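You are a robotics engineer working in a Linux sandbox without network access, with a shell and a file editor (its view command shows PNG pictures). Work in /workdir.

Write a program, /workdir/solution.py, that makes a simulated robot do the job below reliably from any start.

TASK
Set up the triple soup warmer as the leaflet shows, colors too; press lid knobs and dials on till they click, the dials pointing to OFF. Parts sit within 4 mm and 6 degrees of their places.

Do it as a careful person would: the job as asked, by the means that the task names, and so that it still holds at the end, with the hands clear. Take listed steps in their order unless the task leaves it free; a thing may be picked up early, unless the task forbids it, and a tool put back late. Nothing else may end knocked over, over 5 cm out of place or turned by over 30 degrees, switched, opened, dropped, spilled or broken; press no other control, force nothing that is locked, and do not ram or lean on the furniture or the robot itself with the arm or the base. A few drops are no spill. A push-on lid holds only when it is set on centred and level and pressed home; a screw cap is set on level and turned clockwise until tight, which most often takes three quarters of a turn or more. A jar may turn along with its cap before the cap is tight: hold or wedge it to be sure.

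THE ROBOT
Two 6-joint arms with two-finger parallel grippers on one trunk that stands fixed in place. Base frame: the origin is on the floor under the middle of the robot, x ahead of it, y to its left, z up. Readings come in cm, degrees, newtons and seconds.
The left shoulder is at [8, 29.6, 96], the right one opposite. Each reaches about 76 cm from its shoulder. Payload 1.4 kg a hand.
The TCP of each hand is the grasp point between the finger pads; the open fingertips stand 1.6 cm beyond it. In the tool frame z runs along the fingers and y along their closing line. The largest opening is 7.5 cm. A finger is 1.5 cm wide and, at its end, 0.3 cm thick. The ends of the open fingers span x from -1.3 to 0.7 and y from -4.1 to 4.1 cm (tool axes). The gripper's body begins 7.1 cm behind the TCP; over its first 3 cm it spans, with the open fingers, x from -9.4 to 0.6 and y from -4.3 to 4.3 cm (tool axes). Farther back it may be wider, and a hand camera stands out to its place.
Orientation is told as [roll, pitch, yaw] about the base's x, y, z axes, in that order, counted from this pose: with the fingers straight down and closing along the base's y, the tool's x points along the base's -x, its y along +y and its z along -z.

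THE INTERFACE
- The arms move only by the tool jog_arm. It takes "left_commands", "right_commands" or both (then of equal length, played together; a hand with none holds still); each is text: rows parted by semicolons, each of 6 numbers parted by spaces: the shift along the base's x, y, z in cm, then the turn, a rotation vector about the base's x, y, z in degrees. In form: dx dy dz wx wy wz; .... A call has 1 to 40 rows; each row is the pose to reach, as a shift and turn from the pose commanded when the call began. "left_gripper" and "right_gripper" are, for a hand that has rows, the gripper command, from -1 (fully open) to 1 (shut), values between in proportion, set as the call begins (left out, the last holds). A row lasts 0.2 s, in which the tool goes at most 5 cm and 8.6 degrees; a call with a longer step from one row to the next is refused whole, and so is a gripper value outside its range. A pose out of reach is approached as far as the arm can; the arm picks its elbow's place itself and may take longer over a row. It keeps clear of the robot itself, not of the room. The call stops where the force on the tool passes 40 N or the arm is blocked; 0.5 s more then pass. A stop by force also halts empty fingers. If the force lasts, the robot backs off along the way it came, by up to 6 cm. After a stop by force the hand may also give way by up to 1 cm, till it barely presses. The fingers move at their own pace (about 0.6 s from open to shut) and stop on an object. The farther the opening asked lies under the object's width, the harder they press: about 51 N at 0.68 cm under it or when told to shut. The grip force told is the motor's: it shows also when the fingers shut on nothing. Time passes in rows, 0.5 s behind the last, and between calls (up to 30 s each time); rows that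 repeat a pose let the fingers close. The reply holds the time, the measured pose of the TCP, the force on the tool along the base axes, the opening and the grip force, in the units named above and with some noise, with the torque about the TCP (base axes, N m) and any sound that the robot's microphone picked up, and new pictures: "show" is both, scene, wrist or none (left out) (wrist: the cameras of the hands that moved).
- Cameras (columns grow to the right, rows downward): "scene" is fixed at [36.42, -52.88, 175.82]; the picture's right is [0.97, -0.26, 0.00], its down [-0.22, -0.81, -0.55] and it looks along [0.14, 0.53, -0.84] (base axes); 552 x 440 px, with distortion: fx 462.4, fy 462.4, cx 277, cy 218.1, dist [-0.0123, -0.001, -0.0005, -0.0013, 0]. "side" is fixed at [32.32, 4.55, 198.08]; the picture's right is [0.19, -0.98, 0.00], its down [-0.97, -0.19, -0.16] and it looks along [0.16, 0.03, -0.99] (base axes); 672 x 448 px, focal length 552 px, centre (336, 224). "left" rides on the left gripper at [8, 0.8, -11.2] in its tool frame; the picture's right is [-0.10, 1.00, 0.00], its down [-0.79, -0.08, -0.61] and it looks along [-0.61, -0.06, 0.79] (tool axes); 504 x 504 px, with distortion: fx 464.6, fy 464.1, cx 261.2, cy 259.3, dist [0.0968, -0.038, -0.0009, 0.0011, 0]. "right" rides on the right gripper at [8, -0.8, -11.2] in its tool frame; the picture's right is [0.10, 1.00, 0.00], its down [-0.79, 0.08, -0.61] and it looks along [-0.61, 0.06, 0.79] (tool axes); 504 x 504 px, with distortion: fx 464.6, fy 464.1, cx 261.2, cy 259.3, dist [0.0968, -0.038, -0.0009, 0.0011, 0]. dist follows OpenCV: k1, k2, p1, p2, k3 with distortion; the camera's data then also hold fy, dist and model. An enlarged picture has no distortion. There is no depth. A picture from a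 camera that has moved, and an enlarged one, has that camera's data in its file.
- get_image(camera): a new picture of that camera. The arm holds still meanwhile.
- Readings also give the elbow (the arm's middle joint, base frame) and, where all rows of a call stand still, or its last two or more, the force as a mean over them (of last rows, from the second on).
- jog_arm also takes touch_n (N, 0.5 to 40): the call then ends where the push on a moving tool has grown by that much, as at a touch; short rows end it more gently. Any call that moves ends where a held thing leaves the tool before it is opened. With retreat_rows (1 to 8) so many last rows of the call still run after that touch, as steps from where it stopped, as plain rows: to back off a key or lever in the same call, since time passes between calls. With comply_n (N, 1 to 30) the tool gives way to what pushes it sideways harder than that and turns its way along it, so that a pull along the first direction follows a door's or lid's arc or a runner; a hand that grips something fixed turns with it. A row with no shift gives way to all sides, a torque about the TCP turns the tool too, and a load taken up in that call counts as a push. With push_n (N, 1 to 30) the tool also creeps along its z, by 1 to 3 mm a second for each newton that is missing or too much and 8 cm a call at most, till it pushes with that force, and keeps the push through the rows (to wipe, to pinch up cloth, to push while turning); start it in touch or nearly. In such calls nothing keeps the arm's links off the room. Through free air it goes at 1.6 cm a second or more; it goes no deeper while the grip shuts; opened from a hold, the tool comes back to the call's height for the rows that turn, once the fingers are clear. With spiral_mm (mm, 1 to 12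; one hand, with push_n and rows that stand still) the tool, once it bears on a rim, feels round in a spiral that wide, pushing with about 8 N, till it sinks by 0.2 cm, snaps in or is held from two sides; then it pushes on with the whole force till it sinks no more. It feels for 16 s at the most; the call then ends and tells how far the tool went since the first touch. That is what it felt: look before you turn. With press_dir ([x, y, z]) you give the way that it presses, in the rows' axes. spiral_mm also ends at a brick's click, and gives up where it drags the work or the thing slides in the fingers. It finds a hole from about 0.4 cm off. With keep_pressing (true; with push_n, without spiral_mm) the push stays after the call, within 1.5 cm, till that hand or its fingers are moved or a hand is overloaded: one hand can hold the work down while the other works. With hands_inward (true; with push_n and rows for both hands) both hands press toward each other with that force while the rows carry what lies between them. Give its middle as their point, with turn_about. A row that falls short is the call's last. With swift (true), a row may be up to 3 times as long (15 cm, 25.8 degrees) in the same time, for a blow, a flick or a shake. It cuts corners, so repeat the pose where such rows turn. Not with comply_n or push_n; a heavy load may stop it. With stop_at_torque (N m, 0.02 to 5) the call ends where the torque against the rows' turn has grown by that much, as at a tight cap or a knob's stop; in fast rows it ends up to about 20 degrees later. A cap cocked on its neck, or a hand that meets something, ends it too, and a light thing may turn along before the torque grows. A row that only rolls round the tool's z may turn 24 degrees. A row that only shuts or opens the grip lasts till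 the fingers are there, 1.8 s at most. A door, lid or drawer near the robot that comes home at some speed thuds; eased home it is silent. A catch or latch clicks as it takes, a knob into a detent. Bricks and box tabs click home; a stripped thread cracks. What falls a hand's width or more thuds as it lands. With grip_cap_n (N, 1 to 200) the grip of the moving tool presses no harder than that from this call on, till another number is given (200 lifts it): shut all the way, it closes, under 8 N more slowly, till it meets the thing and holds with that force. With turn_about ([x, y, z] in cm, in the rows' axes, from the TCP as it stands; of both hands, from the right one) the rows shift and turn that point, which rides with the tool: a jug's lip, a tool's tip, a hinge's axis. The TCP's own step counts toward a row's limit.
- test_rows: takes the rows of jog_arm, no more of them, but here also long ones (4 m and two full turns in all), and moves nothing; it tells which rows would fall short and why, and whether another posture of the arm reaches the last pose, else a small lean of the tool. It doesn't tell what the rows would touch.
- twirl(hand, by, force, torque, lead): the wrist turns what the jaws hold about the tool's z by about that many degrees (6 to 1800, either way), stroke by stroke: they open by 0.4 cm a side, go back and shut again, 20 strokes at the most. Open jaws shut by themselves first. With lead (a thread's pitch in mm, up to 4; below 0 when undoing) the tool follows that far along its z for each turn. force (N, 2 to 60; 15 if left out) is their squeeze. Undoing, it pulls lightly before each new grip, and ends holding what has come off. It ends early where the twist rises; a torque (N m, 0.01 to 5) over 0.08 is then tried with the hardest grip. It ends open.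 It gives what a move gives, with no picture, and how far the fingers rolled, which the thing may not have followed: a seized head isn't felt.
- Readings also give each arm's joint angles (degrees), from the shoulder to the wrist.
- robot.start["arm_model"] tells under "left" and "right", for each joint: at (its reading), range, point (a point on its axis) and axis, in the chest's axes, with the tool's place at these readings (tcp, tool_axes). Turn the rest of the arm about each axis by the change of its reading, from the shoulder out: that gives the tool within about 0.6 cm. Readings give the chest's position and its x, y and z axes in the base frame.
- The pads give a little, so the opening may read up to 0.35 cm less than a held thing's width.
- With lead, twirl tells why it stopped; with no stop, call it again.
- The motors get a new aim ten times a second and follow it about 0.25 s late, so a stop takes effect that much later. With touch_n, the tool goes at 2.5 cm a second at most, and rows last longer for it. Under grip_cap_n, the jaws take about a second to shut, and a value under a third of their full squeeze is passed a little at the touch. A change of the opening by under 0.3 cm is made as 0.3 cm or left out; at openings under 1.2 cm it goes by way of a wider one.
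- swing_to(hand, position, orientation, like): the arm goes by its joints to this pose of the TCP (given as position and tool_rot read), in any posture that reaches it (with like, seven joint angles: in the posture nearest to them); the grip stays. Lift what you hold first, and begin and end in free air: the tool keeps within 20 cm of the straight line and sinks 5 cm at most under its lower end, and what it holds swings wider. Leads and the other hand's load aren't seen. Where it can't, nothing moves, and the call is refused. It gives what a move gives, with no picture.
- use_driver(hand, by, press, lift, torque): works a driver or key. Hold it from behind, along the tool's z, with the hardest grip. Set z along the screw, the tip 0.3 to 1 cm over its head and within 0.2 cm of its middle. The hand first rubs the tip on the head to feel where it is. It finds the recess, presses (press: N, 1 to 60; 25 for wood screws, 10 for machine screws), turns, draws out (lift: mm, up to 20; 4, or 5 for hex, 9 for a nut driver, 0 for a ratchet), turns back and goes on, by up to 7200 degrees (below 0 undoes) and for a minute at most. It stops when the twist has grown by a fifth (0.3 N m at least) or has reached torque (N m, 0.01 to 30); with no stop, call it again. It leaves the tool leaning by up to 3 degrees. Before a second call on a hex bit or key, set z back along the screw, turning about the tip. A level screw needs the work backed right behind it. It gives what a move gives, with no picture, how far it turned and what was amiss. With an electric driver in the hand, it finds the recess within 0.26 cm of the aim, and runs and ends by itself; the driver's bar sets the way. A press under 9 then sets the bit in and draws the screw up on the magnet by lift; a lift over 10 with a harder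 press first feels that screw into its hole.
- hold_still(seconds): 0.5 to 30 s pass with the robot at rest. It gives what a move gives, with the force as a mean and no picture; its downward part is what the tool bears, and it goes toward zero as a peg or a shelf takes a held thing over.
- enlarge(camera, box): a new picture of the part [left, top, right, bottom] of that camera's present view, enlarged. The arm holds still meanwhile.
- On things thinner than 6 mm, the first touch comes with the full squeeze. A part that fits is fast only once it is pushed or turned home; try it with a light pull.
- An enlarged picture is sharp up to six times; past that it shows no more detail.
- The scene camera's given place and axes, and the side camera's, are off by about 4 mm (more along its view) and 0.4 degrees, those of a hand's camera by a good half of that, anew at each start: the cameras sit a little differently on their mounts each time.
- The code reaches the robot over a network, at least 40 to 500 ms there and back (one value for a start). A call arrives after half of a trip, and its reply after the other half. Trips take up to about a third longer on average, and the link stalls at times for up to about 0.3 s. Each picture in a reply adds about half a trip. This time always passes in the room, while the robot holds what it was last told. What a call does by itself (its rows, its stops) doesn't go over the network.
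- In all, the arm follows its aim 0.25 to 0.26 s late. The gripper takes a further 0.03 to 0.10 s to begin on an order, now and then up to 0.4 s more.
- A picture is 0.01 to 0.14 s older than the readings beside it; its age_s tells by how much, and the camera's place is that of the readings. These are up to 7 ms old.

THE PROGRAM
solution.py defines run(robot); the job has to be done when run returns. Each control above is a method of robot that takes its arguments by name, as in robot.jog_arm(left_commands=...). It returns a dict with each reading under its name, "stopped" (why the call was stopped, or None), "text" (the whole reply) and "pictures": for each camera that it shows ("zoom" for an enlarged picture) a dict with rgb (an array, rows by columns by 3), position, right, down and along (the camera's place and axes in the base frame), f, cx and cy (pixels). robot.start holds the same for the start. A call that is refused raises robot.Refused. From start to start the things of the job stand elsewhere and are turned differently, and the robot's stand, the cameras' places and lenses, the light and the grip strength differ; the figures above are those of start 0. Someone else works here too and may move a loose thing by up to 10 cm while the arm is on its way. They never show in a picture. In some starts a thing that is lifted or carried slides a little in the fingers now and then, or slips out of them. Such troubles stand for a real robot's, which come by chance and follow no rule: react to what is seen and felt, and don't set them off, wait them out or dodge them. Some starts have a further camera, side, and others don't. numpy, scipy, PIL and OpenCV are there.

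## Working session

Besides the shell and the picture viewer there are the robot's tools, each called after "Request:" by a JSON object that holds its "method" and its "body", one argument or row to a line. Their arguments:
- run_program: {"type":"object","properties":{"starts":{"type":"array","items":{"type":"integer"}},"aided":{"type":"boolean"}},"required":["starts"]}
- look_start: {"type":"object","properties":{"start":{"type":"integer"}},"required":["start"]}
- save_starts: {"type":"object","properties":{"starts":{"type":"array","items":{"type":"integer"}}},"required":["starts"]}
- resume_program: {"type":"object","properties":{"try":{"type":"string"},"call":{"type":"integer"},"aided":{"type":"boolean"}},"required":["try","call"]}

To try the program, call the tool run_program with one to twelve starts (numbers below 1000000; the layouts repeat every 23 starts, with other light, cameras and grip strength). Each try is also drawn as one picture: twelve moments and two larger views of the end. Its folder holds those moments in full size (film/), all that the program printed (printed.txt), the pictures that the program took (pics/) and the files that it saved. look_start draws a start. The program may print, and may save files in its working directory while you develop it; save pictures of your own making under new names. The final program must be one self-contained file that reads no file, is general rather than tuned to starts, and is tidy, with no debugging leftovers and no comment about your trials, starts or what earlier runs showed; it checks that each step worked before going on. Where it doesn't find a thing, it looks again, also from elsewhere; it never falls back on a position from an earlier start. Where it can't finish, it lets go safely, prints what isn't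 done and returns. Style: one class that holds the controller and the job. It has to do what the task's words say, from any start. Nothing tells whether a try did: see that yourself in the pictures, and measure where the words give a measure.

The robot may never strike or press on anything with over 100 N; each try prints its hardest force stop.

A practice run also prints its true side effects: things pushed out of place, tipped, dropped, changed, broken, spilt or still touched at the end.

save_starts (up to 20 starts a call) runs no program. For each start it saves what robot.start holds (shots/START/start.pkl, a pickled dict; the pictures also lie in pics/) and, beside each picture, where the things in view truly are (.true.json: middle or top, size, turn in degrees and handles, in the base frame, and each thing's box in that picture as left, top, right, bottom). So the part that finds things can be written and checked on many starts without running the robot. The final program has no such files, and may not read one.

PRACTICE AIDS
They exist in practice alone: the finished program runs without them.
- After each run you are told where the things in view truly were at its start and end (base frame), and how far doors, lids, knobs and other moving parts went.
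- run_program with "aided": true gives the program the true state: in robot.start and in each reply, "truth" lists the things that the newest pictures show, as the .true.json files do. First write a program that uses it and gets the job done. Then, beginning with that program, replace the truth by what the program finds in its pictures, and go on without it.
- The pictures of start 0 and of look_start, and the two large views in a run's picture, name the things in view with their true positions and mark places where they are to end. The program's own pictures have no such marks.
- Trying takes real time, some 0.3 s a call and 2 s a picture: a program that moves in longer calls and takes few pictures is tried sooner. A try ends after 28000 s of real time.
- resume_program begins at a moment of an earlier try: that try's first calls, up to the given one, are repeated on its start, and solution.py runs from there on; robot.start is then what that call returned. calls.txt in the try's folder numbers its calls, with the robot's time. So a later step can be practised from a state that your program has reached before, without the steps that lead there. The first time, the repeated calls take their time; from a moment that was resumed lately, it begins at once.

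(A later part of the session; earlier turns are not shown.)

Request:
{"method": "run_program", "body": {
  "starts": [3,5,6,7,8,9]
}}

```text
start 3: the program ran to its end; ended at 1146 s after 554 calls; force stops 0; side effects: none; picture: runs/022_start3/film.png
truly, at the start (base frame, cm): warmer base middle [64.5, 19.5, 77.6], turned -90.0 degrees; small cream crock middle [63.7, 50.6, 78.4], turned -100.0 degrees; small crock lid middle [63.7, -13.2, 76.8], turned -90.0 degrees; lid rest middle [47.1, 35.2, 78.9], turned -94.0 degrees; potato soup marker middle [44.8, 0.3, 76.7], turned -94.0 degrees; small red crock middle [51.9, 66.5, 78.4], turned -100.0 degrees; small crock lid middle [49.3, -26.8, 76.8], turned -90.0 degrees; lid rest middle [46.6, 28.3, 78.9], turned -94.0 degrees; chili soup marker middle [45.7, 14.3, 76.7], turned -94.0 degrees; small green crock middle [66.1, 64.0, 78.4], turned -100.0 degrees; small crock lid middle [63.7, -26.8, 76.8], turned -90.0 degrees; lid rest middle [46.2, 21.3, 78.9], turned -94.0 degrees; pea soup marker middle [45.2, 7.3, 76.7], turned -94.0 degrees; steel spoon cup middle [49.5, 53.2, 78.8], turned -100.0 degrees; black lid knob middle [52.0, -9.0, 76.0], turned -90.0 degrees; white heat dial middle [46.0, -9.0, 75.7], turned -65.0 degrees
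truly, at the end (base frame, cm): warmer base middle [64.5, 19.5, 77.6], turned -90.0 degrees; small cream crock middle [64.6, 33.0, 79.2], turned -122.0 degrees; small crock lid middle [65.0, 19.6, 84.1], turned -35.0 degrees; lid rest middle [71.9, 32.9, 83.1], turned -90.0 degrees; potato soup marker middle [55.3, 36.2, 79.5], turned -90.0 degrees; small red crock middle [65.1, 19.5, 79.2], turned -146.0 degrees; small crock lid middle [64.7, 33.0, 84.1], turned -41.0 degrees; lid rest middle [72.0, 6.0, 83.1], turned -90.0 degrees; chili soup marker middle [55.3, 22.7, 79.5], turned -90.0 degrees; small green crock middle [65.1, 5.9, 79.2], turned -148.0 degrees; small crock lid middle [65.1, 5.8, 84.1], turned -95.0 degrees; lid rest middle [72.0, 19.5, 83.1], turned -89.0 degrees; pea soup marker middle [55.3, 9.1, 79.5], turned -90.0 degrees; steel spoon cup middle [73.9, 12.7, 80.5], turned -133.0 degrees; black lid knob middle [64.7, 33.0, 86.2], turned -50.0 degrees; white heat dial middle [55.5, 16.0, 78.5], turned -92.0 degrees
.5 -2.4]
546 t1132 SEATED cream marker [-0.00 0.05 -0.01 | 0.2 -0.1 -0.2]
546 t1132 SEATED rest [-0.02 -0.02 0.00 | 0.2 -0.1 0.2]
546 t1132 SEATED cream crock [-0.17 0.00 0.04 | 0.0 -0.0 -31.8]
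546 t1132 SEATED lid [0.01 0.08 0.05 | 0.1 0.0 79.4]
546 t1132 SEATED knob [-0.02 -0.01 -0.00 | 0.0 -0.1 -7.5]
547 t1132   see scene wa80 li70 re43 li75 re60 cr83 di80 ma86 re59 cu65 cr93 li78 kn83 | knob [9.53 3.92 7.24 | -0.2 0.1 33.2] sd[0.05 0.1  0.06]
548 t1132   see side wa89 li84 li98 re42 cr80 cr69 di57 ma93 re39! cu58 cr75 li99 kn60 | knob [9.53 3.87 7.27 | -0.1 -0.1 33.5] sd[0.03 0.09 0.04]
549 t1132   see left wa83 re72 li84 li66 cr92 cr91 di92 ma80 re48 cu74 cr94 li81 kn86 | knob [9.54 3.86 7.25 | -0.2 -0.0 33.3] sd[0.03 0.09 0.04]
550 t1132   see right wa62 li73 li82 re49 cr95 cr91 di90 ma92 re69 cu74 cr95 li77 kn73 | knob [9.53 3.88 7.25 | -0.0 -0.1 33.4] sd[0.03 0.08 0.03]
550 t1132 SEATED dial [0.00 0.01 0.03 | 0.1 -0.5 -2.3]
550 t1132 SEATED red marker [0.01 0.05 -0.00 | 0.0 -0.2 -0.2]
550 t1132 SEATED rest [-0.04 -0.02 0.02 | 0.1 0.1 0.3]
550 t1132 SEATED cup [-0.08 0.02 0.02 | -0.2 0.7 -40.2]
550 t1132 SEATED red crock [0.17 0.07 0.04 | 0.1 0.0 -55.3]
550 t1132 SEATED lid [-0.02 0.03 0.05 | 0.0 -0.1 111.2]
550 t1132 SEATED knob [0.03 -0.03 0.00 | -0.3 -0.4 -24.9]
551 t1132   see scene wa85 li85 cr88 re62 di78 ma84 di81 ma63 re40! cu63 cr86 li74 kn89 | knob [9.73 3.14 7.26 | -0.1 0.3 27.1] sd[0.04 0.11 0.04]
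552 t1132   see side wa89 li99 re48 cr66 ra35! di53 di62 ma74 re43 cu52 cr40! li98 kn100 | knob [9.75 3.12 7.25 | -0.1 0.3 27.0] sd[0.03 0.1  0.04]
553 t1132   see left wa88 li70 cr99 di94 ma92 kn87 di92 ma93 re72 cu79 cr83 li84 kn80 | knob [9.76 3.11 7.25 | -0.3 0.2 26.9] sd[0.03 0.1  0.04]
554 t1132   see right li75 wa76 re67 re46 cr95 li78 di81 ma83 re74 cu56 cr92 li85 kn82 | knob [9.74 3.14 7.25 | -0.2 0.2 26.9] sd[0.03 0.1  0.04]
554 t1132 SEATED dial [0.00 0.00 0.03 | 0.0 -0.4 0.4]
554 t1132 SEATED green marker [-0.03 -0.02 0.00 | -0.0 -0.2 -0.0]
554 t1132 SEATED rest [-0.08 -0.05 0.03 | -0.1 0.3 0.0]
554 t1132 SEATED cup [-0.08 0.02 0.02 | -0.2 0.7 -40.3]
554 t1132 SEATED green crock [0.17 -0.19 0.08 | 0.0 -0.4 -53.3]
554 t1132 SEATED lid [0.08 0.07 0.01 | -0.0 0.3 48.9]
554 t1132 SEATED knob [0.04 -0.01 0.00 | -0.2 -0.2 31.7]
The warmer is set up.
554 t1132 END real 1816 cpu 266 joint offsets [array([ 0.05,  1.07, -0.01,  1.55,  0.45, -1.89]), array([-0.3 ,  0.29,  0.18, -0.69, -1.14,  1.89])]
warmer [64.60 19.72 73.99 | -0.0 -0.0 0.3]

start 5: the program ran to its end; ended at 912 s after 482 calls; force stops 0; side effects: none; picture: runs/022_start5/film.png
truly, at the start (base frame, cm): warmer base middle [64.3, 18.0, 77.6], turned -90.0 degrees; small cream crock middle [64.1, 53.1, 78.4], turned -82.0 degrees; small crock lid middle [63.5, -13.1, 76.8], turned -92.0 degrees; lid rest middle [44.9, 34.8, 78.9], turned -90.0 degrees; potato soup marker middle [44.7, -0.1, 76.7], turned -90.0 degrees; small red crock middle [47.9, 64.5, 78.4], turned -82.0 degrees; small crock lid middle [48.6, -26.1, 76.8], turned -92.0 degrees; lid rest middle [44.9, 27.8, 78.9], turned -90.0 degrees; chili soup marker middle [44.8, 13.9, 76.7], turned -90.0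 degrees; small green crock middle [62.2, 66.6, 78.4], turned -82.0 degrees; small crock lid middle [63.0, -26.7, 76.8], turned -92.0 degrees; lid rest middle [44.8, 20.8, 78.9], turned -90.0 degrees; pea soup marker middle [44.7, 6.9, 76.7], turned -90.0 degrees; steel spoon cup middle [49.9, 51.1, 78.8], turned -82.0 degrees; black lid knob middle [52.0, -8.4, 76.0], turned -92.0 degrees; white heat dial middle [46.0, -8.2, 75.7], turned -67.0 degrees
truly, at the end (base frame, cm): warmer base middle [64.3, 18.0, 77.6], turned -90.0 degrees; small cream crock middle [64.5, 31.4, 79.2], turned -111.0 degrees; small crock lid middle [64.7, 17.7, 84.1], turned -53.0 degrees; lid rest middle [71.7, 17.9, 83.1], turned -90.0 degrees; potato soup marker middle [55.1, 34.7, 79.5], turned -90.0 degrees; small red crock middle [64.8, 17.8, 79.2], turned -139.0 degrees; small crock lid middle [64.5, 31.4, 84.1], turned -48.0 degrees; lid rest middle [71.8, 31.5, 83.1], turned -90.0 degrees; chili soup marker middle [55.1, 21.2, 79.5], turned -90.0 degrees; small green crock middle [64.7, 4.5, 79.2], turned -134.0 degrees; small crock lid middle [64.8, 4.4, 84.1], turned -74.0 degrees; lid rest middle [71.8, 4.4, 83.1], turned -90.0 degrees; pea soup marker middle [55.1, 7.7, 79.5], turned -90.0 degrees; steel spoon cup middle [73.6, 11.2, 80.5], turned -114.0 degrees; black lid knob middle [64.5, 31.4, 86.2], turned -49.0 degrees; white heat dial middle [55.2, 28.1, 78.5], turned -91.0 degrees
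0 SEATED dial [-0.00 -0.01 0.03 | -0.0 -0.4 -0.7]
474 t900 SEATED cream marker [-0.03 -0.02 -0.01 | 0.2 -0.0 0.1]
474 t900 SEATED rest [-0.01 0.04 0.02 | 0.3 0.1 -0.1]
474 t900 SEATED cream crock [-0.13 -0.02 0.04 | 0.2 -0.0 -14.8]
474 t900 SEATED lid [0.07 -0.07 0.04 | -0.1 -0.0 55.5]
474 t900 SEATED knob [-0.00 0.02 0.01 | -0.1 -0.2 0.1]
475 t900   see scene li77 wa86 re57 li66 re70 cr86 di86 ma83 re58 cu68 cr91 li87 kn90 | knob [9.53 3.12 7.29 | -0.1 0.1 25.6] sd[0.04 0.12 0.07]
476 t900   see side li53 li81 wa91 cr85 cr69 re41! di89 ma70 re39! cu85 cr83 li63 kn64 | knob [9.52 3.11 7.29 | -0.1 0.1 25.8] sd[0.03 0.09 0.04]
477 t900   see left wa80 re66 li84 li66 cr96 cr95 di86 ma86 re62 cu57 cr92 li83 kn88 | knob [9.53 3.10 7.28 | -0.0 -0.0 25.7] sd[0.03 0.09 0.04]
478 t900   see right li47 li83 wa79 re68 cr79 cr92 di93 ma90 re72 cu74 cr95 li85 kn63 | knob [9.53 3.12 7.28 | 0.1 -0.1 25.9] sd[0.03 0.08 0.03]
478 t900 SEATED dial [0.00 0.00 0.03 | -0.1 -0.4 -0.1]
478 t900 SEATED red marker [-0.03 0.02 -0.01 | 0.1 0.0 0.0]
478 t900 SEATED rest [-0.05 -0.03 0.02 | 0.0 0.1 0.2]
478 t900 SEATED cup [-0.13 0.04 0.01 | -0.0 0.7 -23.7]
478 t900 SEATED red crock [0.16 -0.20 0.04 | -0.1 0.1 -45.7]
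478 t900 SEATED lid [0.00 -0.12 0.05 | -0.0 -0.3 80.8]
478 t900 SEATED knob [0.01 -0.00 -0.00 | -0.2 -0.2 -9.3]
479 t900   see scene wa85 li86 re57 cr90 kn86 di87 di84 ma81 re70 cu71 cr94 li81 kn97 | knob [9.66 3.19 7.26 | 0.0 0.3 16.9] sd[0.03 0.11 0.04]
480 t900   see side wa89 li68 cr81 re39! kn68 di85 di82 ma90 re47 cu84 cr85 li89 kn81 | knob [9.70 3.17 7.26 | 0.2 0.2 16.8] sd[0.03 0.1  0.06]
481 t900   see left wa83 li77 cr94 di85 ma94 kn89 di87 ma87 re71 cu76 cr89 li84 | knob [9.70 3.17 7.26 | 0.1 0.1 16.7] sd[0.03 0.1  0.05]
482 t900   see right wa81 li81 re69 re66 cr94 li79 di86 ma90 re68 cu71 cr90 li83 kn81 | knob [9.68 3.20 7.28 | 0.2 0.1 16.8] sd[0.03 0.1  0.04]
482 t900 SEATED dial [-0.00 -0.00 0.03 | -0.1 -0.4 0.6]
482 t900 SEATED green marker [-0.06 0.04 0.01 | -0.0 0.1 0.1]
482 t900 SEATED rest [-0.02 -0.03 0.03 | -0.0 0.2 0.0]
482 t900 SEATED cup [-0.13 0.04 0.01 | 0.0 0.8 -23.7]
482 t900 SEATED green crock [0.04 0.00 0.06 | 0.1 -0.2 -48.4]
482 t900 SEATED lid [0.15 0.06 0.02 | -0.0 0.1 64.8]
482 t900 SEATED knob [0.04 -0.02 0.01 | 0.0 -0.2 0.9]
The warmer is set up.
482 t900 END real 1493 cpu 206 joint offsets [array([ 0.01,  1.3 , -0.16, -2.22, -0.92, -1.06]), array([-0.22,  0.67, -0.02,  0.85,  0.28, -3.32])]
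warmer [64.74 17.70 73.99 | -0.0 -0.0 -0.1]

start 6: the program ran to its end; ended at 1098 s after 588 calls; force stops 0; side effects: none; picture: runs/022_start6/film.png
truly, at the start (base frame, cm): warmer base middle [64.8, 17.6, 77.6], turned -91.0 degrees; small cream crock middle [64.9, 53.9, 78.4], turned -80.0 degrees; small crock lid middle [63.7, -13.2, 76.8], turned -90.0 degrees; lid rest middle [44.4, 36.9, 78.9], turned -85.0 degrees; potato soup marker middle [47.2, 2.0, 76.7], turned -85.0 degrees; small red crock middle [48.3, 64.7, 78.4], turned -80.0 degrees; small crock lid middle [49.3, -26.8, 76.8], turned -90.0 degrees; lid rest middle [45.0, 29.9, 78.9], turned -85.0 degrees; chili soup marker middle [46.1, 16.0, 76.7], turned -85.0 degrees; small green crock middle [62.5, 67.3, 78.4], turned -80.0 degrees; small crock lid middle [63.7, -26.8, 76.8], turned -90.0 degrees; lid rest middle [45.5, 22.9, 78.9], turned -85.0 degrees; pea soup marker middle [46.7, 9.0, 76.7], turned -85.0 degrees; steel spoon cup middle [50.8, 51.3, 78.8], turned -80.0 degrees; black lid knob middle [52.0, -9.0, 76.0], turned -90.0 degrees; white heat dial middle [46.0, -9.0, 75.7], turned -65.0 degrees
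truly, at the end (base frame, cm): warmer base middle [64.8, 17.6, 77.6], turned -91.0 degrees; small cream crock middle [65.1, 31.1, 79.2], turned -108.0 degrees; small crock lid middle [65.3, 17.5, 84.1], turned -48.0 degrees; lid rest middle [72.2, 17.5, 83.1], turned -90.0 degrees; potato soup marker middle [55.8, 34.4, 79.5], turned -91.0 degrees; small red crock middle [65.2, 17.5, 79.2], turned -146.0 degrees; small crock lid middle [65.2, 31.2, 84.1], turned -42.0 degrees; lid rest middle [72.4, 31.0, 83.1], turned -91.0 degrees; chili soup marker middle [55.6, 20.9, 79.5], turned -90.0 degrees; small green crock middle [64.8, 4.1, 79.2], turned -134.0 degrees; small crock lid middle [64.8, 4.1, 84.1], turned -74.0 degrees; lid rest middle [72.1, 4.1, 83.1], turned -91.0 degrees; pea soup marker middle [55.5, 7.4, 79.5], turned -91.0 degrees; steel spoon cup middle [74.0, 10.8, 80.5], turned -107.0 degrees; black lid knob middle [65.2, 31.2, 86.2], turned -49.0 degrees; white heat dial middle [55.8, 27.8, 78.5], turned -91.0 degrees
 0.4 -0.3 -1.8]
580 t1087 SEATED cream marker [0.06 -0.00 -0.01 | 0.2 -0.4 0.3]
580 t1087 SEATED rest [-0.03 -0.01 -0.00 | 0.2 0.3 -0.6]
580 t1087 SEATED cream crock [-0.10 0.01 0.05 | 0.1 -0.2 -14.9]
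580 t1087 SEATED lid [0.05 0.06 0.04 | 0.0 0.2 62.9]
580 t1087 SEATED knob [0.01 0.01 -0.00 | -0.1 -0.2 -8.4]
581 t1087   see scene li75 li73 wa82 re53 cr87 re54 di84 ma69 re66 cu77 cr90 li86 kn92 | knob [9.59 3.44 7.28 | 0.2 -0.0 24.7] sd[0.06 0.09 0.07]
582 t1087   see side li49 li76 wa88 re55 cr78 cr65 di81 ma92 re49 cu55 cr83 li73 kn58 | knob [9.59 3.43 7.28 | 0.1 0.0 24.9] sd[0.03 0.08 0.05]
583 t1087   see left wa85 re72 li92 li69 cr92 cr94 di91 ma86 re63 cu80 cr93 li78 kn83 | knob [9.60 3.42 7.27 | -0.0 -0.1 24.9] sd[0.03 0.08 0.03]
584 t1087   see right li66 li77 wa72 re42 cr88 cr89 di90 ma80 re45 cu62 cr93 li82 kn67 | knob [9.60 3.44 7.27 | 0.0 -0.1 25.2] sd[0.03 0.08 0.03]
584 t1087 SEATED dial [0.00 0.01 0.03 | 0.1 -0.3 -0.7]
584 t1087 SEATED red marker [0.02 -0.01 -0.00 | -0.0 -0.4 0.1]
584 t1087 SEATED rest [0.01 -0.04 0.01 | 0.1 -0.1 0.4]
584 t1087 SEATED cup [-0.12 0.05 0.02 | 0.1 0.6 -15.0]
584 t1087 SEATED red crock [0.12 -0.11 0.04 | -0.1 0.1 -45.4]
584 t1087 SEATED lid [0.03 0.07 0.04 | 0.2 -0.2 79.3]
584 t1087 SEATED knob [0.01 -0.01 -0.00 | -0.1 -0.2 -9.4]
585 t1087   see scene li87 wa83 cr89 re76 di82 ma75 di86 ma84 re55 cu76 cr92 li67 kn94 | knob [9.26 3.25 7.33 | -0.5 -0.4 24.5] sd[0.04 0.1  0.04]
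586 t1087   see side li67 wa89 cr82 ra42! di77 ma92 di72 ma83 re55 cu56 cr65 li49 kn57 | knob [9.25 3.24 7.33 | -0.5 -0.5 24.5] sd[0.03 0.09 0.04]
587 t1087   see left wa88 li68 cr94 ma90 di89 kn82 di89 ma86 re72 cu81 cr90 li87 | knob [9.25 3.23 7.33 | -0.5 -0.5 24.5] sd[0.03 0.09 0.04]
588 t1087   see right wa76 li80 re41! re45 li72 cr90 di83 ma86 re55 cu63 cr89 li85 kn73 | knob [9.25 3.25 7.33 | -0.4 -0.5 24.3] sd[0.03 0.09 0.04]
588 t1087 SEATED dial [0.00 0.00 0.03 | 0.1 -0.1 0.4]
588 t1087 SEATED green marker [-0.01 0.02 -0.00 | -0.0 -0.2 -0.3]
588 t1087 SEATED rest [-0.07 0.04 0.03 | -0.0 0.3 0.0]
588 t1087 SEATED cup [-0.12 0.05 0.02 | 0.1 0.6 -15.1]
588 t1087 SEATED green crock [-0.15 -0.01 0.05 | 0.0 -0.1 -47.8]
588 t1087 SEATED lid [-0.00 -0.08 0.03 | -0.0 0.0 63.8]
588 t1087 SEATED knob [0.01 -0.05 0.03 | -0.4 -0.6 8.7]
The warmer is set up.
588 t1087 END real 1879 cpu 261 joint offsets [array([-0.12,  1.07,  0.  ,  3.14,  0.4 , -2.43]), array([-0.21,  0.63,  0.55,  4.7 , -0.95, -1.78])]
warmer [64.09 17.70 73.99 | -0.0 -0.0 -0.6]

start 7: the program ran to its end; ended at 1183 s after 548 calls; force stops 0; side effects: none; picture: runs/022_start7/film.png
truly, at the start (base frame, cm): warmer base middle [64.8, 18.8, 77.6], turned -92.0 degrees; small cream crock middle [66.1, 55.0, 78.4], turned -79.0 degrees; small crock lid middle [63.7, -13.2, 76.8], turned -90.0 degrees; lid rest middle [44.8, 37.4, 78.9], turned -90.0 degrees; potato soup marker middle [44.7, 2.4, 76.7], turned -90.0 degrees; small red crock middle [49.4, 65.7, 78.4], turned -79.0 degrees; small crock lid middle [49.3, -26.8, 76.8], turned -90.0 degrees; lid rest middle [44.8, 30.4, 78.9], turned -90.0 degrees; chili soup marker middle [44.7, 16.4, 76.7], turned -90.0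 degrees; small green crock middle [63.6, 68.4, 78.4], turned -79.0 degrees; small crock lid middle [63.7, -26.8, 76.8], turned -90.0 degrees; lid rest middle [44.8, 23.4, 78.9], turned -90.0 degrees; pea soup marker middle [44.7, 9.4, 76.7], turned -90.0 degrees; steel spoon cup middle [51.9, 52.4, 78.8], turned -79.0 degrees; black lid knob middle [52.0, -9.0, 76.0], turned -90.0 degrees; white heat dial middle [46.0, -9.0, 75.7], turned -65.0 degrees
truly, at the end (base frame, cm): warmer base middle [64.8, 18.8, 77.6], turned -92.0 degrees; small cream crock middle [65.9, 32.4, 79.2], turned -112.0 degrees; small crock lid middle [65.8, 32.4, 84.1], turned -30.0 degrees; lid rest middle [72.8, 32.0, 83.1], turned -92.0 degrees; potato soup marker middle [56.2, 35.8, 79.5], turned -92.0 degrees; small red crock middle [65.4, 18.7, 79.2], turned -130.0 degrees; small crock lid middle [65.3, 18.7, 84.1], turned -53.0 degrees; lid rest middle [72.3, 18.5, 83.1], turned -92.0 degrees; chili soup marker middle [55.7, 22.3, 79.5], turned -93.0 degrees; small green crock middle [64.8, 5.1, 79.2], turned -129.0 degrees; small crock lid middle [64.9, 5.0, 84.1], turned -65.0 degrees; lid rest middle [71.8, 5.0, 83.1], turned -92.0 degrees; pea soup marker middle [55.2, 8.8, 79.5], turned -92.0 degrees; steel spoon cup middle [73.9, 11.6, 80.5], turned -108.0 degrees; black lid knob middle [65.8, 32.4, 86.2], turned -48.0 degrees; white heat dial middle [56.1, 29.2, 78.5], turned -93.0 degrees
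.5]
540 t1165 SEATED cream marker [-0.02 -0.00 -0.01 | 0.2 -0.3 0.2]
540 t1165 SEATED rest [-0.03 -0.03 0.01 | 0.0 0.2 -0.1]
540 t1165 SEATED cream crock [0.23 0.19 0.04 | 0.0 -0.0 -16.8]
540 t1165 SEATED lid [-0.10 -0.05 0.04 | 0.0 -0.0 78.2]
540 t1165 SEATED knob [-0.01 -0.00 0.01 | -0.1 -0.2 -15.8]
541 t1165   see scene wa82 li79 re57 li77 cr88 re73 di87 ma76 re58 cu75 cr88 li79 kn93 | knob [9.51 3.52 7.29 | 0.0 0.0 34.3] sd[0.06 0.09 0.07]
542 t1165   see side li68 li82 wa88 re53 cr85 re64 di83 ma29! re64 cu94 cr90 li80 kn81 | knob [9.50 3.50 7.30 | 0.1 0.0 34.7] sd[0.04 0.08 0.05]
543 t1165   see left re70 wa88 li88 li75 cr92 cr90 di97 ma92 re61 cu78 cr93 li87 kn93 | knob [9.50 3.50 7.29 | 0.0 -0.0 34.6] sd[0.03 0.08 0.04]
544 t1165   see right li53 li78 wa70 re43 cr73 cr89 di90 ma79 re51 cu72 cr89 li84 kn70 | knob [9.49 3.52 7.29 | 0.1 -0.0 34.8] sd[0.03 0.08 0.03]
544 t1165 SEATED dial [-0.00 0.01 0.03 | 0.2 -0.2 -0.9]
544 t1165 SEATED red marker [-0.06 0.00 0.01 | 0.4 0.1 -0.0]
544 t1165 SEATED rest [-0.03 -0.04 0.03 | -0.1 -0.0 0.1]
544 t1165 SEATED cup [0.01 -0.21 0.01 | -0.7 1.0 -16.4]
544 t1165 SEATED red crock [0.21 -0.05 0.05 | -0.0 0.0 -39.4]
544 t1165 SEATED lid [-0.09 -0.06 0.04 | 0.1 -0.1 81.2]
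544 t1165 SEATED knob [0.01 -0.01 -0.00 | 0.1 -0.2 -7.8]
545 t1165   see scene li87 wa84 cr85 re72 di87 ma78 di90 ma79 re56 cu67 cr94 li80 kn93 | knob [9.64 3.17 7.31 | -0.3 -0.1 26.3] sd[0.05 0.1  0.06]
546 t1165   see side li79 wa90 cr93 re65 di85 ma27! di82 ma25! re56 cu73 cr84 li69 kn67 | knob [9.62 3.16 7.33 | -0.3 -0.1 26.1] sd[0.04 0.09 0.05]
547 t1165   see left wa86 li69 cr98 ma97 di96 kn96 di92 ma87 re68 cu86 cr90 li83 kn85 | knob [9.63 3.17 7.31 | -0.4 -0.2 25.9] sd[0.03 0.09 0.04]
548 t1165   see right wa76 li83 re49 re44 li68 cr89 di78 ma84 re67 cu51 cr90 li80 kn75 | knob [9.62 3.19 7.31 | -0.3 -0.3 26.0] sd[0.03 0.09 0.04]
548 t1165 SEATED dial [-0.00 -0.01 0.04 | 0.1 -0.0 -0.2]
548 t1165 SEATED green marker [-0.02 -0.00 0.00 | 0.1 -0.3 -0.4]
548 t1165 SEATED rest [-0.06 0.01 0.03 | 0.0 0.3 0.4]
548 t1165 SEATED cup [-0.14 -0.17 0.02 | -0.7 1.1 -15.7]
548 t1165 SEATED green crock [0.09 -0.22 0.04 | -0.1 0.1 -39.4]
548 t1165 SEATED lid [0.13 0.07 0.04 | 0.0 -0.1 65.0]
548 t1165 SEATED knob [-0.03 -0.01 0.01 | -0.2 -0.3 0.2]
The warmer is set up.
548 t1165 END real 1898 cpu 216 joint offsets [array([ 0.15,  0.96, -0.26,  2.06,  1.98,  0.91]), array([ 0.04,  0.63,  0.22, -2.95, -1.64,  1.61])]
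warmer [65.12 19.28 73.99 | -0.0 -0.0 -1.8]

start 8: the program ran to its end; ended at 1025 s after 468 calls; force stops 0; side effects: none; picture: runs/022_start8/film.png
truly, at the start (base frame, cm): warmer base middle [64.7, 17.3, 77.6], turned -89.0 degrees; small cream crock middle [66.2, 52.7, 78.4], turned -82.0 degrees; small crock lid middle [63.7, -13.2, 76.8], turned -90.0 degrees; lid rest middle [46.1, 36.3, 78.9], turned -90.0 degrees; potato soup marker middle [45.9, 1.3, 76.7], turned -90.0 degrees; small red crock middle [50.1, 64.3, 78.4], turned -82.0 degrees; small crock lid middle [49.3, -26.8, 76.8], turned -90.0 degrees; lid rest middle [46.1, 29.3, 78.9], turned -90.0 degrees; chili soup marker middle [46.0, 15.3, 76.7], turned -90.0 degrees; small green crock middle [64.4, 66.2, 78.4], turned -82.0 degrees; small crock lid middle [63.7, -26.8, 76.8], turned -90.0 degrees; lid rest middle [46.0, 22.3, 78.9], turned -90.0 degrees; pea soup marker middle [45.9, 8.3, 76.7], turned -90.0 degrees; steel spoon cup middle [51.9, 50.9, 78.8], turned -82.0 degrees; black lid knob middle [52.0, -9.0, 76.0], turned -90.0 degrees; white heat dial middle [46.0, -9.0, 75.7], turned -65.0 degrees
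truly, at the end (base frame, cm): warmer base middle [64.7, 17.3, 77.6], turned -89.0 degrees; small cream crock middle [64.9, 30.9, 79.2], turned -113.0 degrees; small crock lid middle [65.3, 17.6, 84.1], turned -42.0 degrees; lid rest middle [71.9, 31.0, 83.1], turned -88.0 degrees; potato soup marker middle [55.1, 33.8, 79.5], turned -89.0 degrees; small red crock middle [65.2, 17.5, 79.2], turned -122.0 degrees; small crock lid middle [64.9, 30.9, 84.1], turned -48.0 degrees; lid rest middle [72.5, 4.1, 83.1], turned -89.0 degrees; chili soup marker middle [55.4, 20.3, 79.5], turned -89.0 degrees; small green crock middle [65.3, 3.8, 79.2], turned -114.0 degrees; small crock lid middle [65.3, 3.8, 84.1], turned -103.0 degrees; lid rest middle [72.2, 17.5, 83.1], turned -88.0 degrees; pea soup marker middle [55.8, 6.9, 79.5], turned -89.0 degrees; steel spoon cup middle [74.2, 10.8, 80.5], turned -113.0 degrees; black lid knob middle [64.9, 30.9, 86.2], turned -49.0 degrees; white heat dial middle [55.7, 13.7, 78.5], turned -89.0 degrees
.2]
460 t1005 SEATED cream marker [-0.06 -0.03 -0.02 | 0.0 0.3 -0.3]
460 t1005 SEATED rest [-0.00 -0.02 0.01 | -0.0 -0.0 0.4]
460 t1005 SEATED cream crock [0.18 0.07 0.02 | 0.1 -0.0 -27.9]
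460 t1005 SEATED lid [0.02 -0.05 0.05 | -0.0 -0.0 64.8]
460 t1005 SEATED knob [-0.02 0.02 0.01 | -0.1 -0.2 -0.3]
461 t1005   see scene wa80 li75 li83 re65 re65 cr80 di78 ma86 re69 cu76 cr91 li89 kn88 | knob [9.65 3.71 7.29 | 0.0 -0.1 28.9] sd[0.03 0.09 0.03]
462 t1005   see side li86 li96 wa90 cr69 cr85 re56 di76 ma85 re59 cu69 cr87 li39! kn54 | knob [9.65 3.70 7.29 | 0.0 -0.2 28.9] sd[0.03 0.08 0.03]
463 t1005   see left wa86 re61 li85 li66 cr92 cr97 di91 ma86 re77 cu81 cr96 li85 kn92 | knob [9.66 3.69 7.29 | -0.0 -0.1 28.9] sd[0.03 0.08 0.03]
464 t1005   see right li67 li81 wa71 re58 cr92 cr89 di88 ma85 re62 cu84 cr91 li84 kn71 | knob [9.66 3.70 7.29 | 0.0 -0.2 29.0] sd[0.03 0.08 0.03]
464 t1005 SEATED dial [-0.01 0.00 0.02 | 0.1 -0.2 -0.5]
464 t1005 SEATED red marker [-0.04 0.02 -0.01 | 0.1 0.1 -0.3]
464 t1005 SEATED rest [-0.00 -0.03 0.02 | -0.0 -0.0 0.3]
464 t1005 SEATED cup [-0.12 0.02 0.04 | -0.0 0.6 -26.3]
464 t1005 SEATED red crock [0.19 0.13 0.05 | 0.0 -0.3 -33.8]
464 t1005 SEATED lid [0.01 0.10 0.03 | 0.1 0.3 78.6]
464 t1005 SEATED knob [0.03 -0.04 -0.00 | -0.2 -0.3 -16.3]
465 t1005   see scene wa78 li91 re64 cr90 ra45 cr98 di76 ma83 re68 cu76 cr92 li80 kn90 | knob [9.40 3.25 7.36 | -0.4 -0.7 24.9] sd[0.03 0.1  0.04]
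466 t1005   see side wa89 li37! cr87 re55 di73 kn59 di81 ma81 re56 cu63 cr69 li84 kn61 | knob [9.21 3.33 7.36 | -0.4 -0.6 24.8] sd[0.05 0.09 0.06]
467 t1005   see left wa82 li70 cr96 ma95 di91 kn98 di86 ma84 re62 cu79 cr87 li83 kn81 | knob [9.37 3.30 7.38 | -1.4 -1.1 25.0] sd[0.07 0.21 0.07]
468 t1005   see right wa72 li87 re58 re59 cr91 li82 di83 ma76 re55 cu72 cr90 li82 kn80 | knob [9.41 3.26 7.34 | -1.0 -1.2 24.9] sd[0.04 0.09 0.04]
468 t1005 SEATED dial [-0.00 -0.00 0.03 | -0.0 -0.1 0.6]
468 t1005 SEATED green marker [0.03 0.04 -0.00 | -0.0 0.0 0.1]
468 t1005 SEATED rest [-0.01 0.03 0.04 | -0.1 0.0 -0.2]
468 t1005 SEATED cup [-0.12 0.02 0.03 | -0.0 0.6 -26.4]
468 t1005 SEATED green crock [-0.02 -0.11 0.04 | -0.0 0.0 -30.2]
468 t1005 SEATED lid [-0.04 0.04 0.05 | 0.2 -0.1 16.0]
468 t1005 SEATED knob [-0.00 0.02 0.01 | -0.9 -1.2 39.7]
The warmer is set up.
468 t1005 END real 1643 cpu 226 joint offsets [array([-0.05,  1.26, -0.05, -1.43,  0.4 , -0.26]), array([-0.05,  0.37,  0.21, -4.18, -1.11, -3.25])]
warmer [65.73 17.61 73.99 | -0.0 -0.0 1.5]

start 9: the program ran to its end; ended at 1190 s after 539 calls; force stops 0; side effects: none; picture: runs/022_start9/film.png
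truly, at the start (base frame, cm): warmer base middle [64.8, 18.9, 77.6], turned -87.0 degrees; small cream crock middle [65.3, 50.2, 78.4], turned -93.0 degrees; small crock lid middle [63.7, -13.2, 76.8], turned -90.0 degrees; lid rest middle [46.1, 34.2, 78.9], turned -90.0 degrees; potato soup marker middle [45.8, -0.8, 76.7], turned -90.0 degrees; small red crock middle [51.7, 64.6, 78.4], turned -93.0 degrees; small crock lid middle [49.3, -26.8, 76.8], turned -90.0 degrees; lid rest middle [46.0, 27.2, 78.9], turned -90.0 degrees; chili soup marker middle [45.9, 13.2, 76.7], turned -90.0 degrees; small green crock middle [66.1, 63.7, 78.4], turned -93.0 degrees; small crock lid middle [63.7, -26.8, 76.8], turned -90.0 degrees; lid rest middle [46.0, 20.2, 78.9], turned -90.0 degrees; pea soup marker middle [45.9, 6.2, 76.7], turned -90.0 degrees; steel spoon cup middle [50.9, 51.0, 78.8], turned -93.0 degrees; black lid knob middle [52.0, -9.0, 76.0], turned -90.0 degrees; white heat dial middle [46.0, -9.0, 75.7], turned -65.0 degrees
truly, at the end (base frame, cm): warmer base middle [64.7, 18.9, 77.6], turned -87.0 degrees; small cream crock middle [64.5, 32.4, 79.2], turned -111.0 degrees; small crock lid middle [64.3, 32.4, 84.1], turned -40.0 degrees; lid rest middle [71.6, 32.7, 83.1], turned -87.0 degrees; potato soup marker middle [54.8, 35.2, 79.5], turned -88.0 degrees; small red crock middle [65.2, 19.0, 79.2], turned -139.0 degrees; small crock lid middle [65.1, 19.0, 84.1], turned -56.0 degrees; lid rest middle [72.8, 5.8, 83.1], turned -88.0 degrees; chili soup marker middle [55.4, 21.6, 79.5], turned -87.0 degrees; small green crock middle [65.5, 5.4, 79.2], turned -134.0 degrees; small crock lid middle [65.7, 5.3, 84.1], turned -94.0 degrees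; lid rest middle [72.2, 19.2, 83.1], turned -87.0 degrees; pea soup marker middle [56.0, 8.2, 79.5], turned -87.0 degrees; steel spoon cup middle [74.4, 12.5, 80.5], turned -127.0 degrees; black lid knob middle [64.3, 32.4, 86.2], turned -48.0 degrees; white heat dial middle [55.8, 15.1, 78.5], turned -88.0 degrees
1.1]
531 t1173 SEATED cream marker [0.02 0.02 -0.01 | 0.2 -0.1 -0.0]
531 t1173 SEATED rest [-0.04 0.00 0.01 | 0.2 0.1 -0.4]
531 t1173 SEATED cream crock [0.05 0.07 0.03 | -0.0 -0.0 -26.9]
531 t1173 SEATED lid [-0.10 -0.10 0.05 | 0.1 -0.0 72.9]
531 t1173 SEATED knob [0.01 -0.01 0.01 | -0.2 -0.3 -8.5]
532 t1173   see scene wa76 li73 li79 re48 cr88 cr81 di77 ma84 re60 cu78 cr86 li75 kn81 | knob [9.49 3.65 7.27 | -0.2 -0.0 30.7] sd[0.05 0.1  0.06]
533 t1173   see side li91 li97 wa85 cr82 cr75 re39! di86 ma82 re58 cu64 cr81 li100 kn100 | knob [9.50 3.63 7.33 | -0.3 -0.4 31.9] sd[0.03 0.1  0.07]
534 t1173   see left re69 wa86 li87 li70 cr94 cr88 di87 ma85 re57 cu76 cr95 li82 kn77 | knob [9.50 3.60 7.29 | -0.2 -0.2 32.0] sd[0.03 0.1  0.04]
535 t1173   see right li53 wa72 li82 re59 cr93 cr84 di89 ma89 re47 cu75 cr92 li86 kn80 | knob [9.49 3.63 7.29 | -0.1 -0.1 32.3] sd[0.03 0.09 0.03]
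535 t1173 SEATED dial [0.00 -0.01 0.02 | -0.0 -0.2 -0.7]
535 t1173 SEATED red marker [-0.01 -0.06 -0.00 | 0.0 -0.3 -0.1]
535 t1173 SEATED rest [-0.07 0.00 0.02 | 0.2 0.3 -0.2]
535 t1173 SEATED cup [-0.04 -0.03 0.03 | -0.1 0.5 -42.7]
535 t1173 SEATED red crock [0.16 0.08 0.04 | -0.0 -0.1 -47.3]
535 t1173 SEATED lid [-0.08 -0.03 0.04 | 0.1 -0.1 78.6]
535 t1173 SEATED knob [0.02 -0.02 0.00 | -0.2 -0.2 0.2]
536 t1173   see scene wa82 li82 cr82 re71 di75 ma78 di82 ma79 re49 cu73 cr91 li73 kn86 | knob [9.41 3.37 7.28 | -0.1 0.1 18.4] sd[0.04 0.11 0.04]
537 t1173   see side li100 cr82 wa87 re57 di91 kn100 di69 ma81 re45 cu60 cr75 li100 kn97 | knob [9.43 3.37 7.27 | -0.1 0.2 18.2] sd[0.03 0.1  0.04]
538 t1173   see left wa87 li73 cr99 di88 ma96 kn80 di91 ma94 re76 cu87 cr85 li87 kn82 | knob [9.44 3.35 7.27 | -0.2 0.1 18.2] sd[0.03 0.1  0.04]
539 t1173   see right wa75 li89 re50 re60 cr95 li79 di84 ma86 re74 cu79 cr87 li81 kn82 | knob [9.43 3.36 7.27 | -0.1 0.1 18.2] sd[0.03 0.1  0.03]
539 t1173 SEATED dial [0.01 -0.01 0.03 | -0.1 -0.4 -0.3]
539 t1173 SEATED green marker [-0.04 0.04 -0.00 | -0.0 -0.1 0.1]
539 t1173 SEATED rest [-0.06 0.02 0.03 | 0.0 0.2 -0.2]
539 t1173 SEATED cup [-0.04 -0.03 0.03 | -0.1 0.5 -42.8]
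539 t1173 SEATED green crock [-0.11 -0.02 0.07 | 0.1 -0.2 -47.7]
539 t1173 SEATED lid [0.07 0.04 0.01 | -0.1 0.2 40.9]
539 t1173 SEATED knob [0.08 -0.03 0.00 | -0.2 -0.2 24.7]
The warmer is set up.
539 t1173 END real 1920 cpu 234 joint offsets [array([ 0.38,  1.31, -0.01, -2.48,  1.68,  0.37]), array([0.04, 0.42, 0.31, 0.08, 1.04, 0.46])]
warmer [65.32 18.85 73.99 | -0.0 -0.0 2.5]
```

```bash
cd /workdir; pkill -f "top -bn1"; sed -n 160,176p /tmp/top.log; for d in runs/022*; do echo == $d; grep -v "  see \|steer\|SEATED \|PICK\|CHECKP\|lower\|push\|grip [0-9]\|snap\|blocked\|board" $d/printed.txt | cut -c1-170; grep "NOT SEATED\|lower False" $d/printed.txt | cut -c1-150; done
```

```text
    7 root       0 -20       0      0      0 I   0.0   0.0   0:00.00 kworker/R+
10:42:43
top - 10:42:43 up  4:29,  0 users,  load average: 0.15, 0.44, 0.31
Tasks: 103 total, 1 running, 102 sleep, 0 d-sleep, 0 stopped, 0 zombie
%Cpu(s):  9.8 us,  0.0 sy,  0.0 ni, 90.2 id,  0.0 wa,  0.0 hi,  0.0 si,  0.0 st 
MiB Mem :   3984.7 total,   2662.3 free,   1061.4 used,    486.1 buff/cache     
MiB Swap:      0.0 total,      0.0 free,      0.0 used.   2923.4 avail Mem 

  PID USER      PR  NI    VIRT    RES    SHR S  %CPU  %MEM     TIME+ COMMAND
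 4679 agent     20   0  450228 138468  62772 S   9.9   3.4   0:53.38 python3.13
 4676 agent     20   0   20092  16428   8768 S   4.9   0.4   0:01.17 python3.13
    1 root      10 -10   69380  16860   9156 S   0.0   0.4   0:26.30 process_a+
    2 root      20   0       0      0      0 S   0.0   0.0   0:00.01 kthreadd
    3 root      20   0       0      0      0 S   0.0   0.0   0:00.00 pool_work+
    4 root       0 -20       0      0      0 I   0.0   0.0   0:00.00 kworker/R+
    5 root       0 -20       0      0      0 I   0.0   0.0   0:00.00 kworker/R+
    6 root       0 -20       0      0      0 I   0.0   0.0   0:00.00 kworker/R+
== runs/022_start3
the lid isn't where it was
419 t855 MISHAP in carry_out
424 t866 LOCATE lid True [ 63.58 -12.98  75.  ] 3 [59.76 -18.64 74.80 | -0.2 0.0 0.0]
The warmer is set up.
554 t1132 END real 1816 cpu 266 joint offsets [array([ 0.05,  1.07, -0.01,  1.55,  0.45, -1.89]), array([-0.3 ,  0.29,  0.18, -0.69, -1.14,  1.89])]
warmer [64.60 19.72 73.99 | -0.0 -0.0 0.3]
264 t526   lower False off [-0.95  0.28 -1.11  0.63  2.06  0.  ] F [ 2.1 -0.2  0.6]
319 t638   lower False off [-0.66  0.04 -0.5   0.33  1.41  0.18] F [ 2.   0.  -1.6]
323 t644   lower False off [-0.66 -0.05 -0.56  0.29  1.32 -0.12] F [ 1.6  0.2 -2.3]
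327 t650   lower False off [-0.66 -0.08 -0.52 -0.04  1.42 -0.04] F [ 1.9  0.6 -2.5]
331 t656   lower False off [-0.68 -0.03 -0.5   0.12  1.37  0.07] F [ 0.6 -0.3 -1.8]
335 t662   lower False off [-0.69 -0.1  -0.4  -0.02  1.36 -0.24] F [ 2.3 -0.3 -2. ]
340 t670   lower False off [-0.68 -0.18 -0.52 -0.2   1.54 -0.16] F [ 2.1  1.1 -1.4]
486 t1014   lower False off [ 0.34  0.13  0.75  0.24 -1.1  -0.16] F [-2.3  0.6  4.3]
== runs/022_start5
The warmer is set up.
482 t900 END real 1493 cpu 206 joint offsets [array([ 0.01,  1.3 , -0.16, -2.22, -0.92, -1.06]), array([-0.22,  0.67, -0.02,  0.85,  0.28, -3.32])]
warmer [64.74 17.70 73.99 | -0.0 -0.0 -0.1]
== runs/022_start6
the lid slipped out of the fingers
468 t866 MISHAP in carry_out
472 t874 LOCATE lid True [ 43.92 -11.56  75.  ] 2 [43.28 -11.44 74.85 | -0.3 -0.1 -0.0]
The warmer is set up.
588 t1087 END real 1879 cpu 261 joint offsets [array([-0.12,  1.07,  0.  ,  3.14,  0.4 , -2.43]), array([-0.21,  0.63,  0.55,  4.7 , -0.95, -1.78])]
warmer [64.09 17.70 73.99 | -0.0 -0.0 -0.6]
65 t129   lower False off [ 0.15  0.22  0.78  0.56 -0.47  0.16] F [-1.7  0.4  5.4]
116 t224   lower False off [ 0.22  0.25  0.45  0.23 -0.15  0.14] F [ 0.2 -0.8  6.8]
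198 t351   lower False off [ 0.21 -0.08  0.42  0.3  -0.29  0.04] F [ 0.3 -0.7  3.2]
271 t479   lower False off [-0.12 -0.24  0.41 -0.08  0.2   0.13] F [0.4 0.3 4.9]
284 t499   lower False off [ 0.59 -0.51  1.71 -0.64 -1.73 -0.08] F [-1.5  1.4  3.7]
505 t958   lower False off [ 0.52  0.15  0.65  0.17 -1.03 -0.11] F [-2.7 -1.   3.3]
540 t1024   lower False off [ 0.43  0.01  0.74  0.02 -0.84  0.06] F [-2.1  0.6  5.3]
== runs/022_start7
The warmer is set up.
548 t1165 END real 1898 cpu 216 joint offsets [array([ 0.15,  0.96, -0.26,  2.06,  1.98,  0.91]), array([ 0.04,  0.63,  0.22, -2.95, -1.64,  1.61])]
warmer [65.12 19.28 73.99 | -0.0 -0.0 -1.8]
131 t289   lower False off [ 0.13  0.31  0.45  0.72 -0.16 -0.09] F [-2.  -0.3  3.7]
139 t306   lower False off [ 0.39  0.13  0.43  0.25 -0.71 -0.07] F [-1.  -0.3  5.7]
152 t331   lower False off [ 0.28  0.15  0.6   0.31 -0.42 -0.17] F [-1.  -0.6  3.7]
238 t502   lower False off [ 0.1  -0.17  0.45 -0.15 -0.31  0.12] F [0.6 0.9 5.4]
277 t577   lower False off [ 0.19 -0.1   0.46 -0.33 -0.55  0.08] F [-1.1  0.9  3.8]
== runs/022_start8
    TEXT 268 stopped in row 5 (left hand): the held thing left the tool; the commanded pose is now the measured one
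the cream crock slipped out of the fingers
268 t554 MISHAP in carry_out
273 t560 LOCATE cream crock True [67.15 53.19 75.  ] 3 [66.10 53.09 74.79 | -0.1 -0.0 0.5]
The warmer is set up.
468 t1005 END real 1643 cpu 226 joint offsets [array([-0.05,  1.26, -0.05, -1.43,  0.4 , -0.26]), array([-0.05,  0.37,  0.21, -4.18, -1.11, -3.25])]
warmer [65.73 17.61 73.99 | -0.0 -0.0 1.5]
== runs/022_start9
The warmer is set up.
539 t1173 END real 1920 cpu 234 joint offsets [array([ 0.38,  1.31, -0.01, -2.48,  1.68,  0.37]), array([0.04, 0.42, 0.31, 0.08, 1.04, 0.46])]
warmer [65.32 18.85 73.99 | -0.0 -0.0 2.5]
171 t368   lower False off [ 0.29 -0.07  0.55 -0.03 -0.52  0.18] F [ 1.9 -1.1  4.5]
180 t386   lower False off [ 0.29  0.02  0.42  0.21 -0.56  0.38] F [0.6 1.3 2.6]
188 t401   lower False off [ 0.17 -0.09  0.44 -0.15 -0.39  0.14] F [-2.2 -0.3  3.5]
230 t486   lower False off [ 0.26 -0.2   0.51  0.08 -0.65  0.02] F [-0.1  0.1  3.4]
267 t564   lower False off [ 0.08 -0.21  0.46 -0.14 -0.3   0.09] F [-4.9  1.5  4. ]
```

```bash
cd /workdir
awk '$1>=412 && $1<=426' runs/022_start3/printed.txt | cut -c1-190; echo; awk '$1>=455 && $1<=474' runs/022_start6/printed.txt | cut -c1-190; echo;  awk '$1>=262 && $1<=275' runs/022_start8/printed.txt | cut -c1-190; sed -n 464,470p runs/022_start6/calls.txt
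```

```text
413 t836   see left re35! re69 wa89 li83 | lid [-0.03 0.09 6.52 | 0.0 0.2 79.0] sd[0.08 0.11 0.06]
414 t836   see side wa89 re53 cr92 di79 ma92 ra86 cr83 li82 | lid [0.02 0.11 6.50 | 0.0 0.1 79.0] sd[0.03 0.03 0.05]
414 t836 SEATED lid [0.02 0.11 0.06 | 0.0 0.1 79.0]
414 t836 CHECKPOINT lid real 1322 cpu 181 11:00:54
414 t836 PICK lid [63.58 -12.98 74.79 | -0.1 -0.2 -0.3] right cost 0.5 tilt 38 az 16->24 drop 0.1 to [ 43.96 -11.87  78.42] RELAY
417 t855   see right wa66 re69 li1! | lid [7.19 6.84 0.79 | -0.1 -0.2 -0.2] sd[0.1  0.14 0.01]
418 t855   see scene kn89 kn77 kn81 li-1! | lid [7.19 6.84 0.79 | -0.1 -0.2 -0.2] sd[0.1  0.14 0.01]
419 t855   see left wa83 ma88 li73 di94 cr88 kn97 li3! | lid [7.19 6.84 0.79 | -0.1 -0.2 -0.2] sd[0.1  0.14 0.01]
419 t855 MISHAP in carry_out
420 t861 CHECKPOINT lid real 1348 cpu 191 11:01:32
422 t866   see scene wa96 ra-1! cr96 li58 di82 kn71 
423 t866   see side li75 re35! wa86 cr50 cu61 kn100 
424 t866   see left wa78 li81 re70 cr90 cr99 ma88 
424 t866 LOCATE lid True [ 63.58 -12.98  75.  ] 3 [59.76 -18.64 74.80 | -0.2 0.0 0.0]
424 t866 CHECKPOINT lid real 1358 cpu 202 11:01:54
424 t866 PICK lid [59.76 -18.64 74.80 | -0.2 0.0 0.0] right cost 0.2 tilt 28 az 8->24 drop 0.1 to [ 44.01 -11.82  78.47] RELAY
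426 t887   see right li90 | lid [59.76 -18.64 74.80 | -0.2 0.0 0.1] sd[0.19 0.2  0.03]
426 t887   steer 0 [ 0.07  0.2   0.15 -0.49 -0.46  0.16] -> [ 0.07  0.2   0.15 -0.49 -0.46  0.16]

455 t841   lower True off [ 0.17  0.25 -0.   -0.04  0.35  0.01] F [-0.5 -0.1  3. ]
456 t842   grip 3.8 -> 3.78
458 t844   see right li34! re78 wa79 kn83 ra39! kn73 li94 | lid [-11.79 8.27 0.83 | -0.1 0.0 15.9] sd[0.12 0.11 0.05]
459 t844   see scene kn83 kn83 kn69 li85 | lid [-11.77 8.29 0.82 | -0.0 -0.0 15.8] sd[0.11 0.1  0.04]
460 t844   see side kn71 kn84 ra-0! li100 | lid [-11.77 8.29 0.82 | -0.0 0.0 16.0] sd[0.11 0.1  0.04]
460 t844 CHECKPOINT lid real 1441 cpu 199 11:02:29
460 t844 PICK lid [43.81 -11.56 74.82 | -0.0 -0.0 15.7] left cost 0.6 tilt 38 az -48->-14 drop 0.1 to [63.41 17.78 85.68] final
463 t859   see left kn84 kn87 kn79 li86 | lid [-11.77 8.29 0.81 | 0.0 0.0 16.0] sd[0.1  0.1  0.02]
463 t859   steer 0 [ 0.21  0.1   0.06  0.04 -0.67  0.11] -> [ 0.21  0.1   0.06  0.04 -0.67  0.11]
465 t862   see left kn78 kn72 kn78 li75 | lid [-11.77 8.29 0.81 | 0.0 0.1 16.0] sd[0.1  0.1  0.02]
466 t864   steer 1 [ 0.19 -0.02 -0.17 -0.19 -0.34  0.22] -> [ 0.11 -0.07  0.14 -0.22 -0.32  0.17]
467 t865   grip 0 -> 1.68
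468 t866 MISHAP in carry_out
469 t868 CHECKPOINT lid real 1467 cpu 202 11:02:59
471 t874   see scene wa97 ra39! di85 kn80 kn72 kn86 
472 t874   see side ra82 di70 kn95 kn87 kn91 
472 t874 LOCATE lid True [ 43.92 -11.56  75.  ] 2 [43.28 -11.44 74.85 | -0.3 -0.1 -0.0]
472 t874 CHECKPOINT lid real 1478 cpu 209 11:03:17
472 t874 PICK lid [43.28 -11.44 74.85 | -0.3 -0.1 -0.0] left cost 0.6 tilt 38 az -48->-14 drop 0.1 to [63.38 17.72 85.68] final
474 t890   see left kn81 kn87 kn78 li88 | lid [43.28 -11.43 74.83 | -0.1 0.1 -0.1] sd[0.19 0.2  0.03]
474 t890   steer 0 [ 0.14  0.17 -0.27  0.06 -1.06 -0.02] -> [ 0.14  0.17 -0.27  0.06 -1.06 -0.02]

262 t535   see side re59 re45 di77 ma82 cu100 ma83 wa88 cr85 | red crock [0.04 0.13 1.65 | -0.0 0.0 -33.8] sd[0.05 0.04 0.04]
262 t535 SEATED red crock [0.04 0.13 0.05 | -0.0 0.0 -33.8]
262 t535 CHECKPOINT crock real 873 cpu 104 10:51:21
262 t535 PICK cream crock [66.78 53.06 74.81 | 0.1 -0.2 7.4] left cost 2.4 tilt 48 az 31->9 drop 0.1 to [63.87 36.04 83.04] final
264 t546   see left cr86 cr83 | cream crock [7.21 -6.80 0.81 | 0.0 -0.2 -0.1] sd[0.17 0.17 0.01]
264 t546   steer 0 [-0.24  0.04 -0.52  0.01  0.58  0.24] -> [-0.24  0.04 -0.52  0.01  0.58  0.24]
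266 t549   see left cr74 cr85 | cream crock [7.21 -6.80 0.81 | 0.0 -0.2 -0.1] sd[0.17 0.17 0.01]
266 t549   steer 0 [-0.1   0.12 -0.43  0.05  0.31  0.1 ] -> [-0.1   0.12 -0.43  0.05  0.31  0.1 ]
267 t552   grip 0 -> 1.15
268 t554 MISHAP in carry_out
269 t556 CHECKPOINT crock real 898 cpu 108 10:51:49
271 t560   see scene wa84 cr79 re67 cr95 re73 ma95 
272 t560   see side cr81 wa96 re53 ma85 ra-7! 
273 t560   see right wa83 cr59 ra51 re60 cr96 di85 
273 t560 LOCATE cream crock True [67.15 53.19 75.  ] 3 [66.10 53.09 74.79 | -0.1 -0.0 0.5]
273 t560 CHECKPOINT crock real 908 cpu 120 10:52:12
273 t560 PICK green crock [64.92 66.63 74.79 | -0.0 -0.0 7.1] left cost 3.8 tilt 58 az 7->-31 drop 0.1 to [62.8   0.06 82.89] final
275 t579   see left cr93 cr90 | green crock [7.20 6.84 0.79 | -0.0 -0.0 -0.5] sd[0.17 0.17 0.01]
275 t579   steer 0 [-0.01 -0.13 -0.09  0.06 -0.04  0.38] -> [-0.01 -0.13 -0.09  0.06 -0.04  0.38]
464 861.5 s jog_arm
465 861.6 s get_image
466 863.8 s jog_arm
467 864.7 s jog_arm
468 866.4 s jog_arm
469 868.1 s jog_arm
470 874.4 s jog_arm
```

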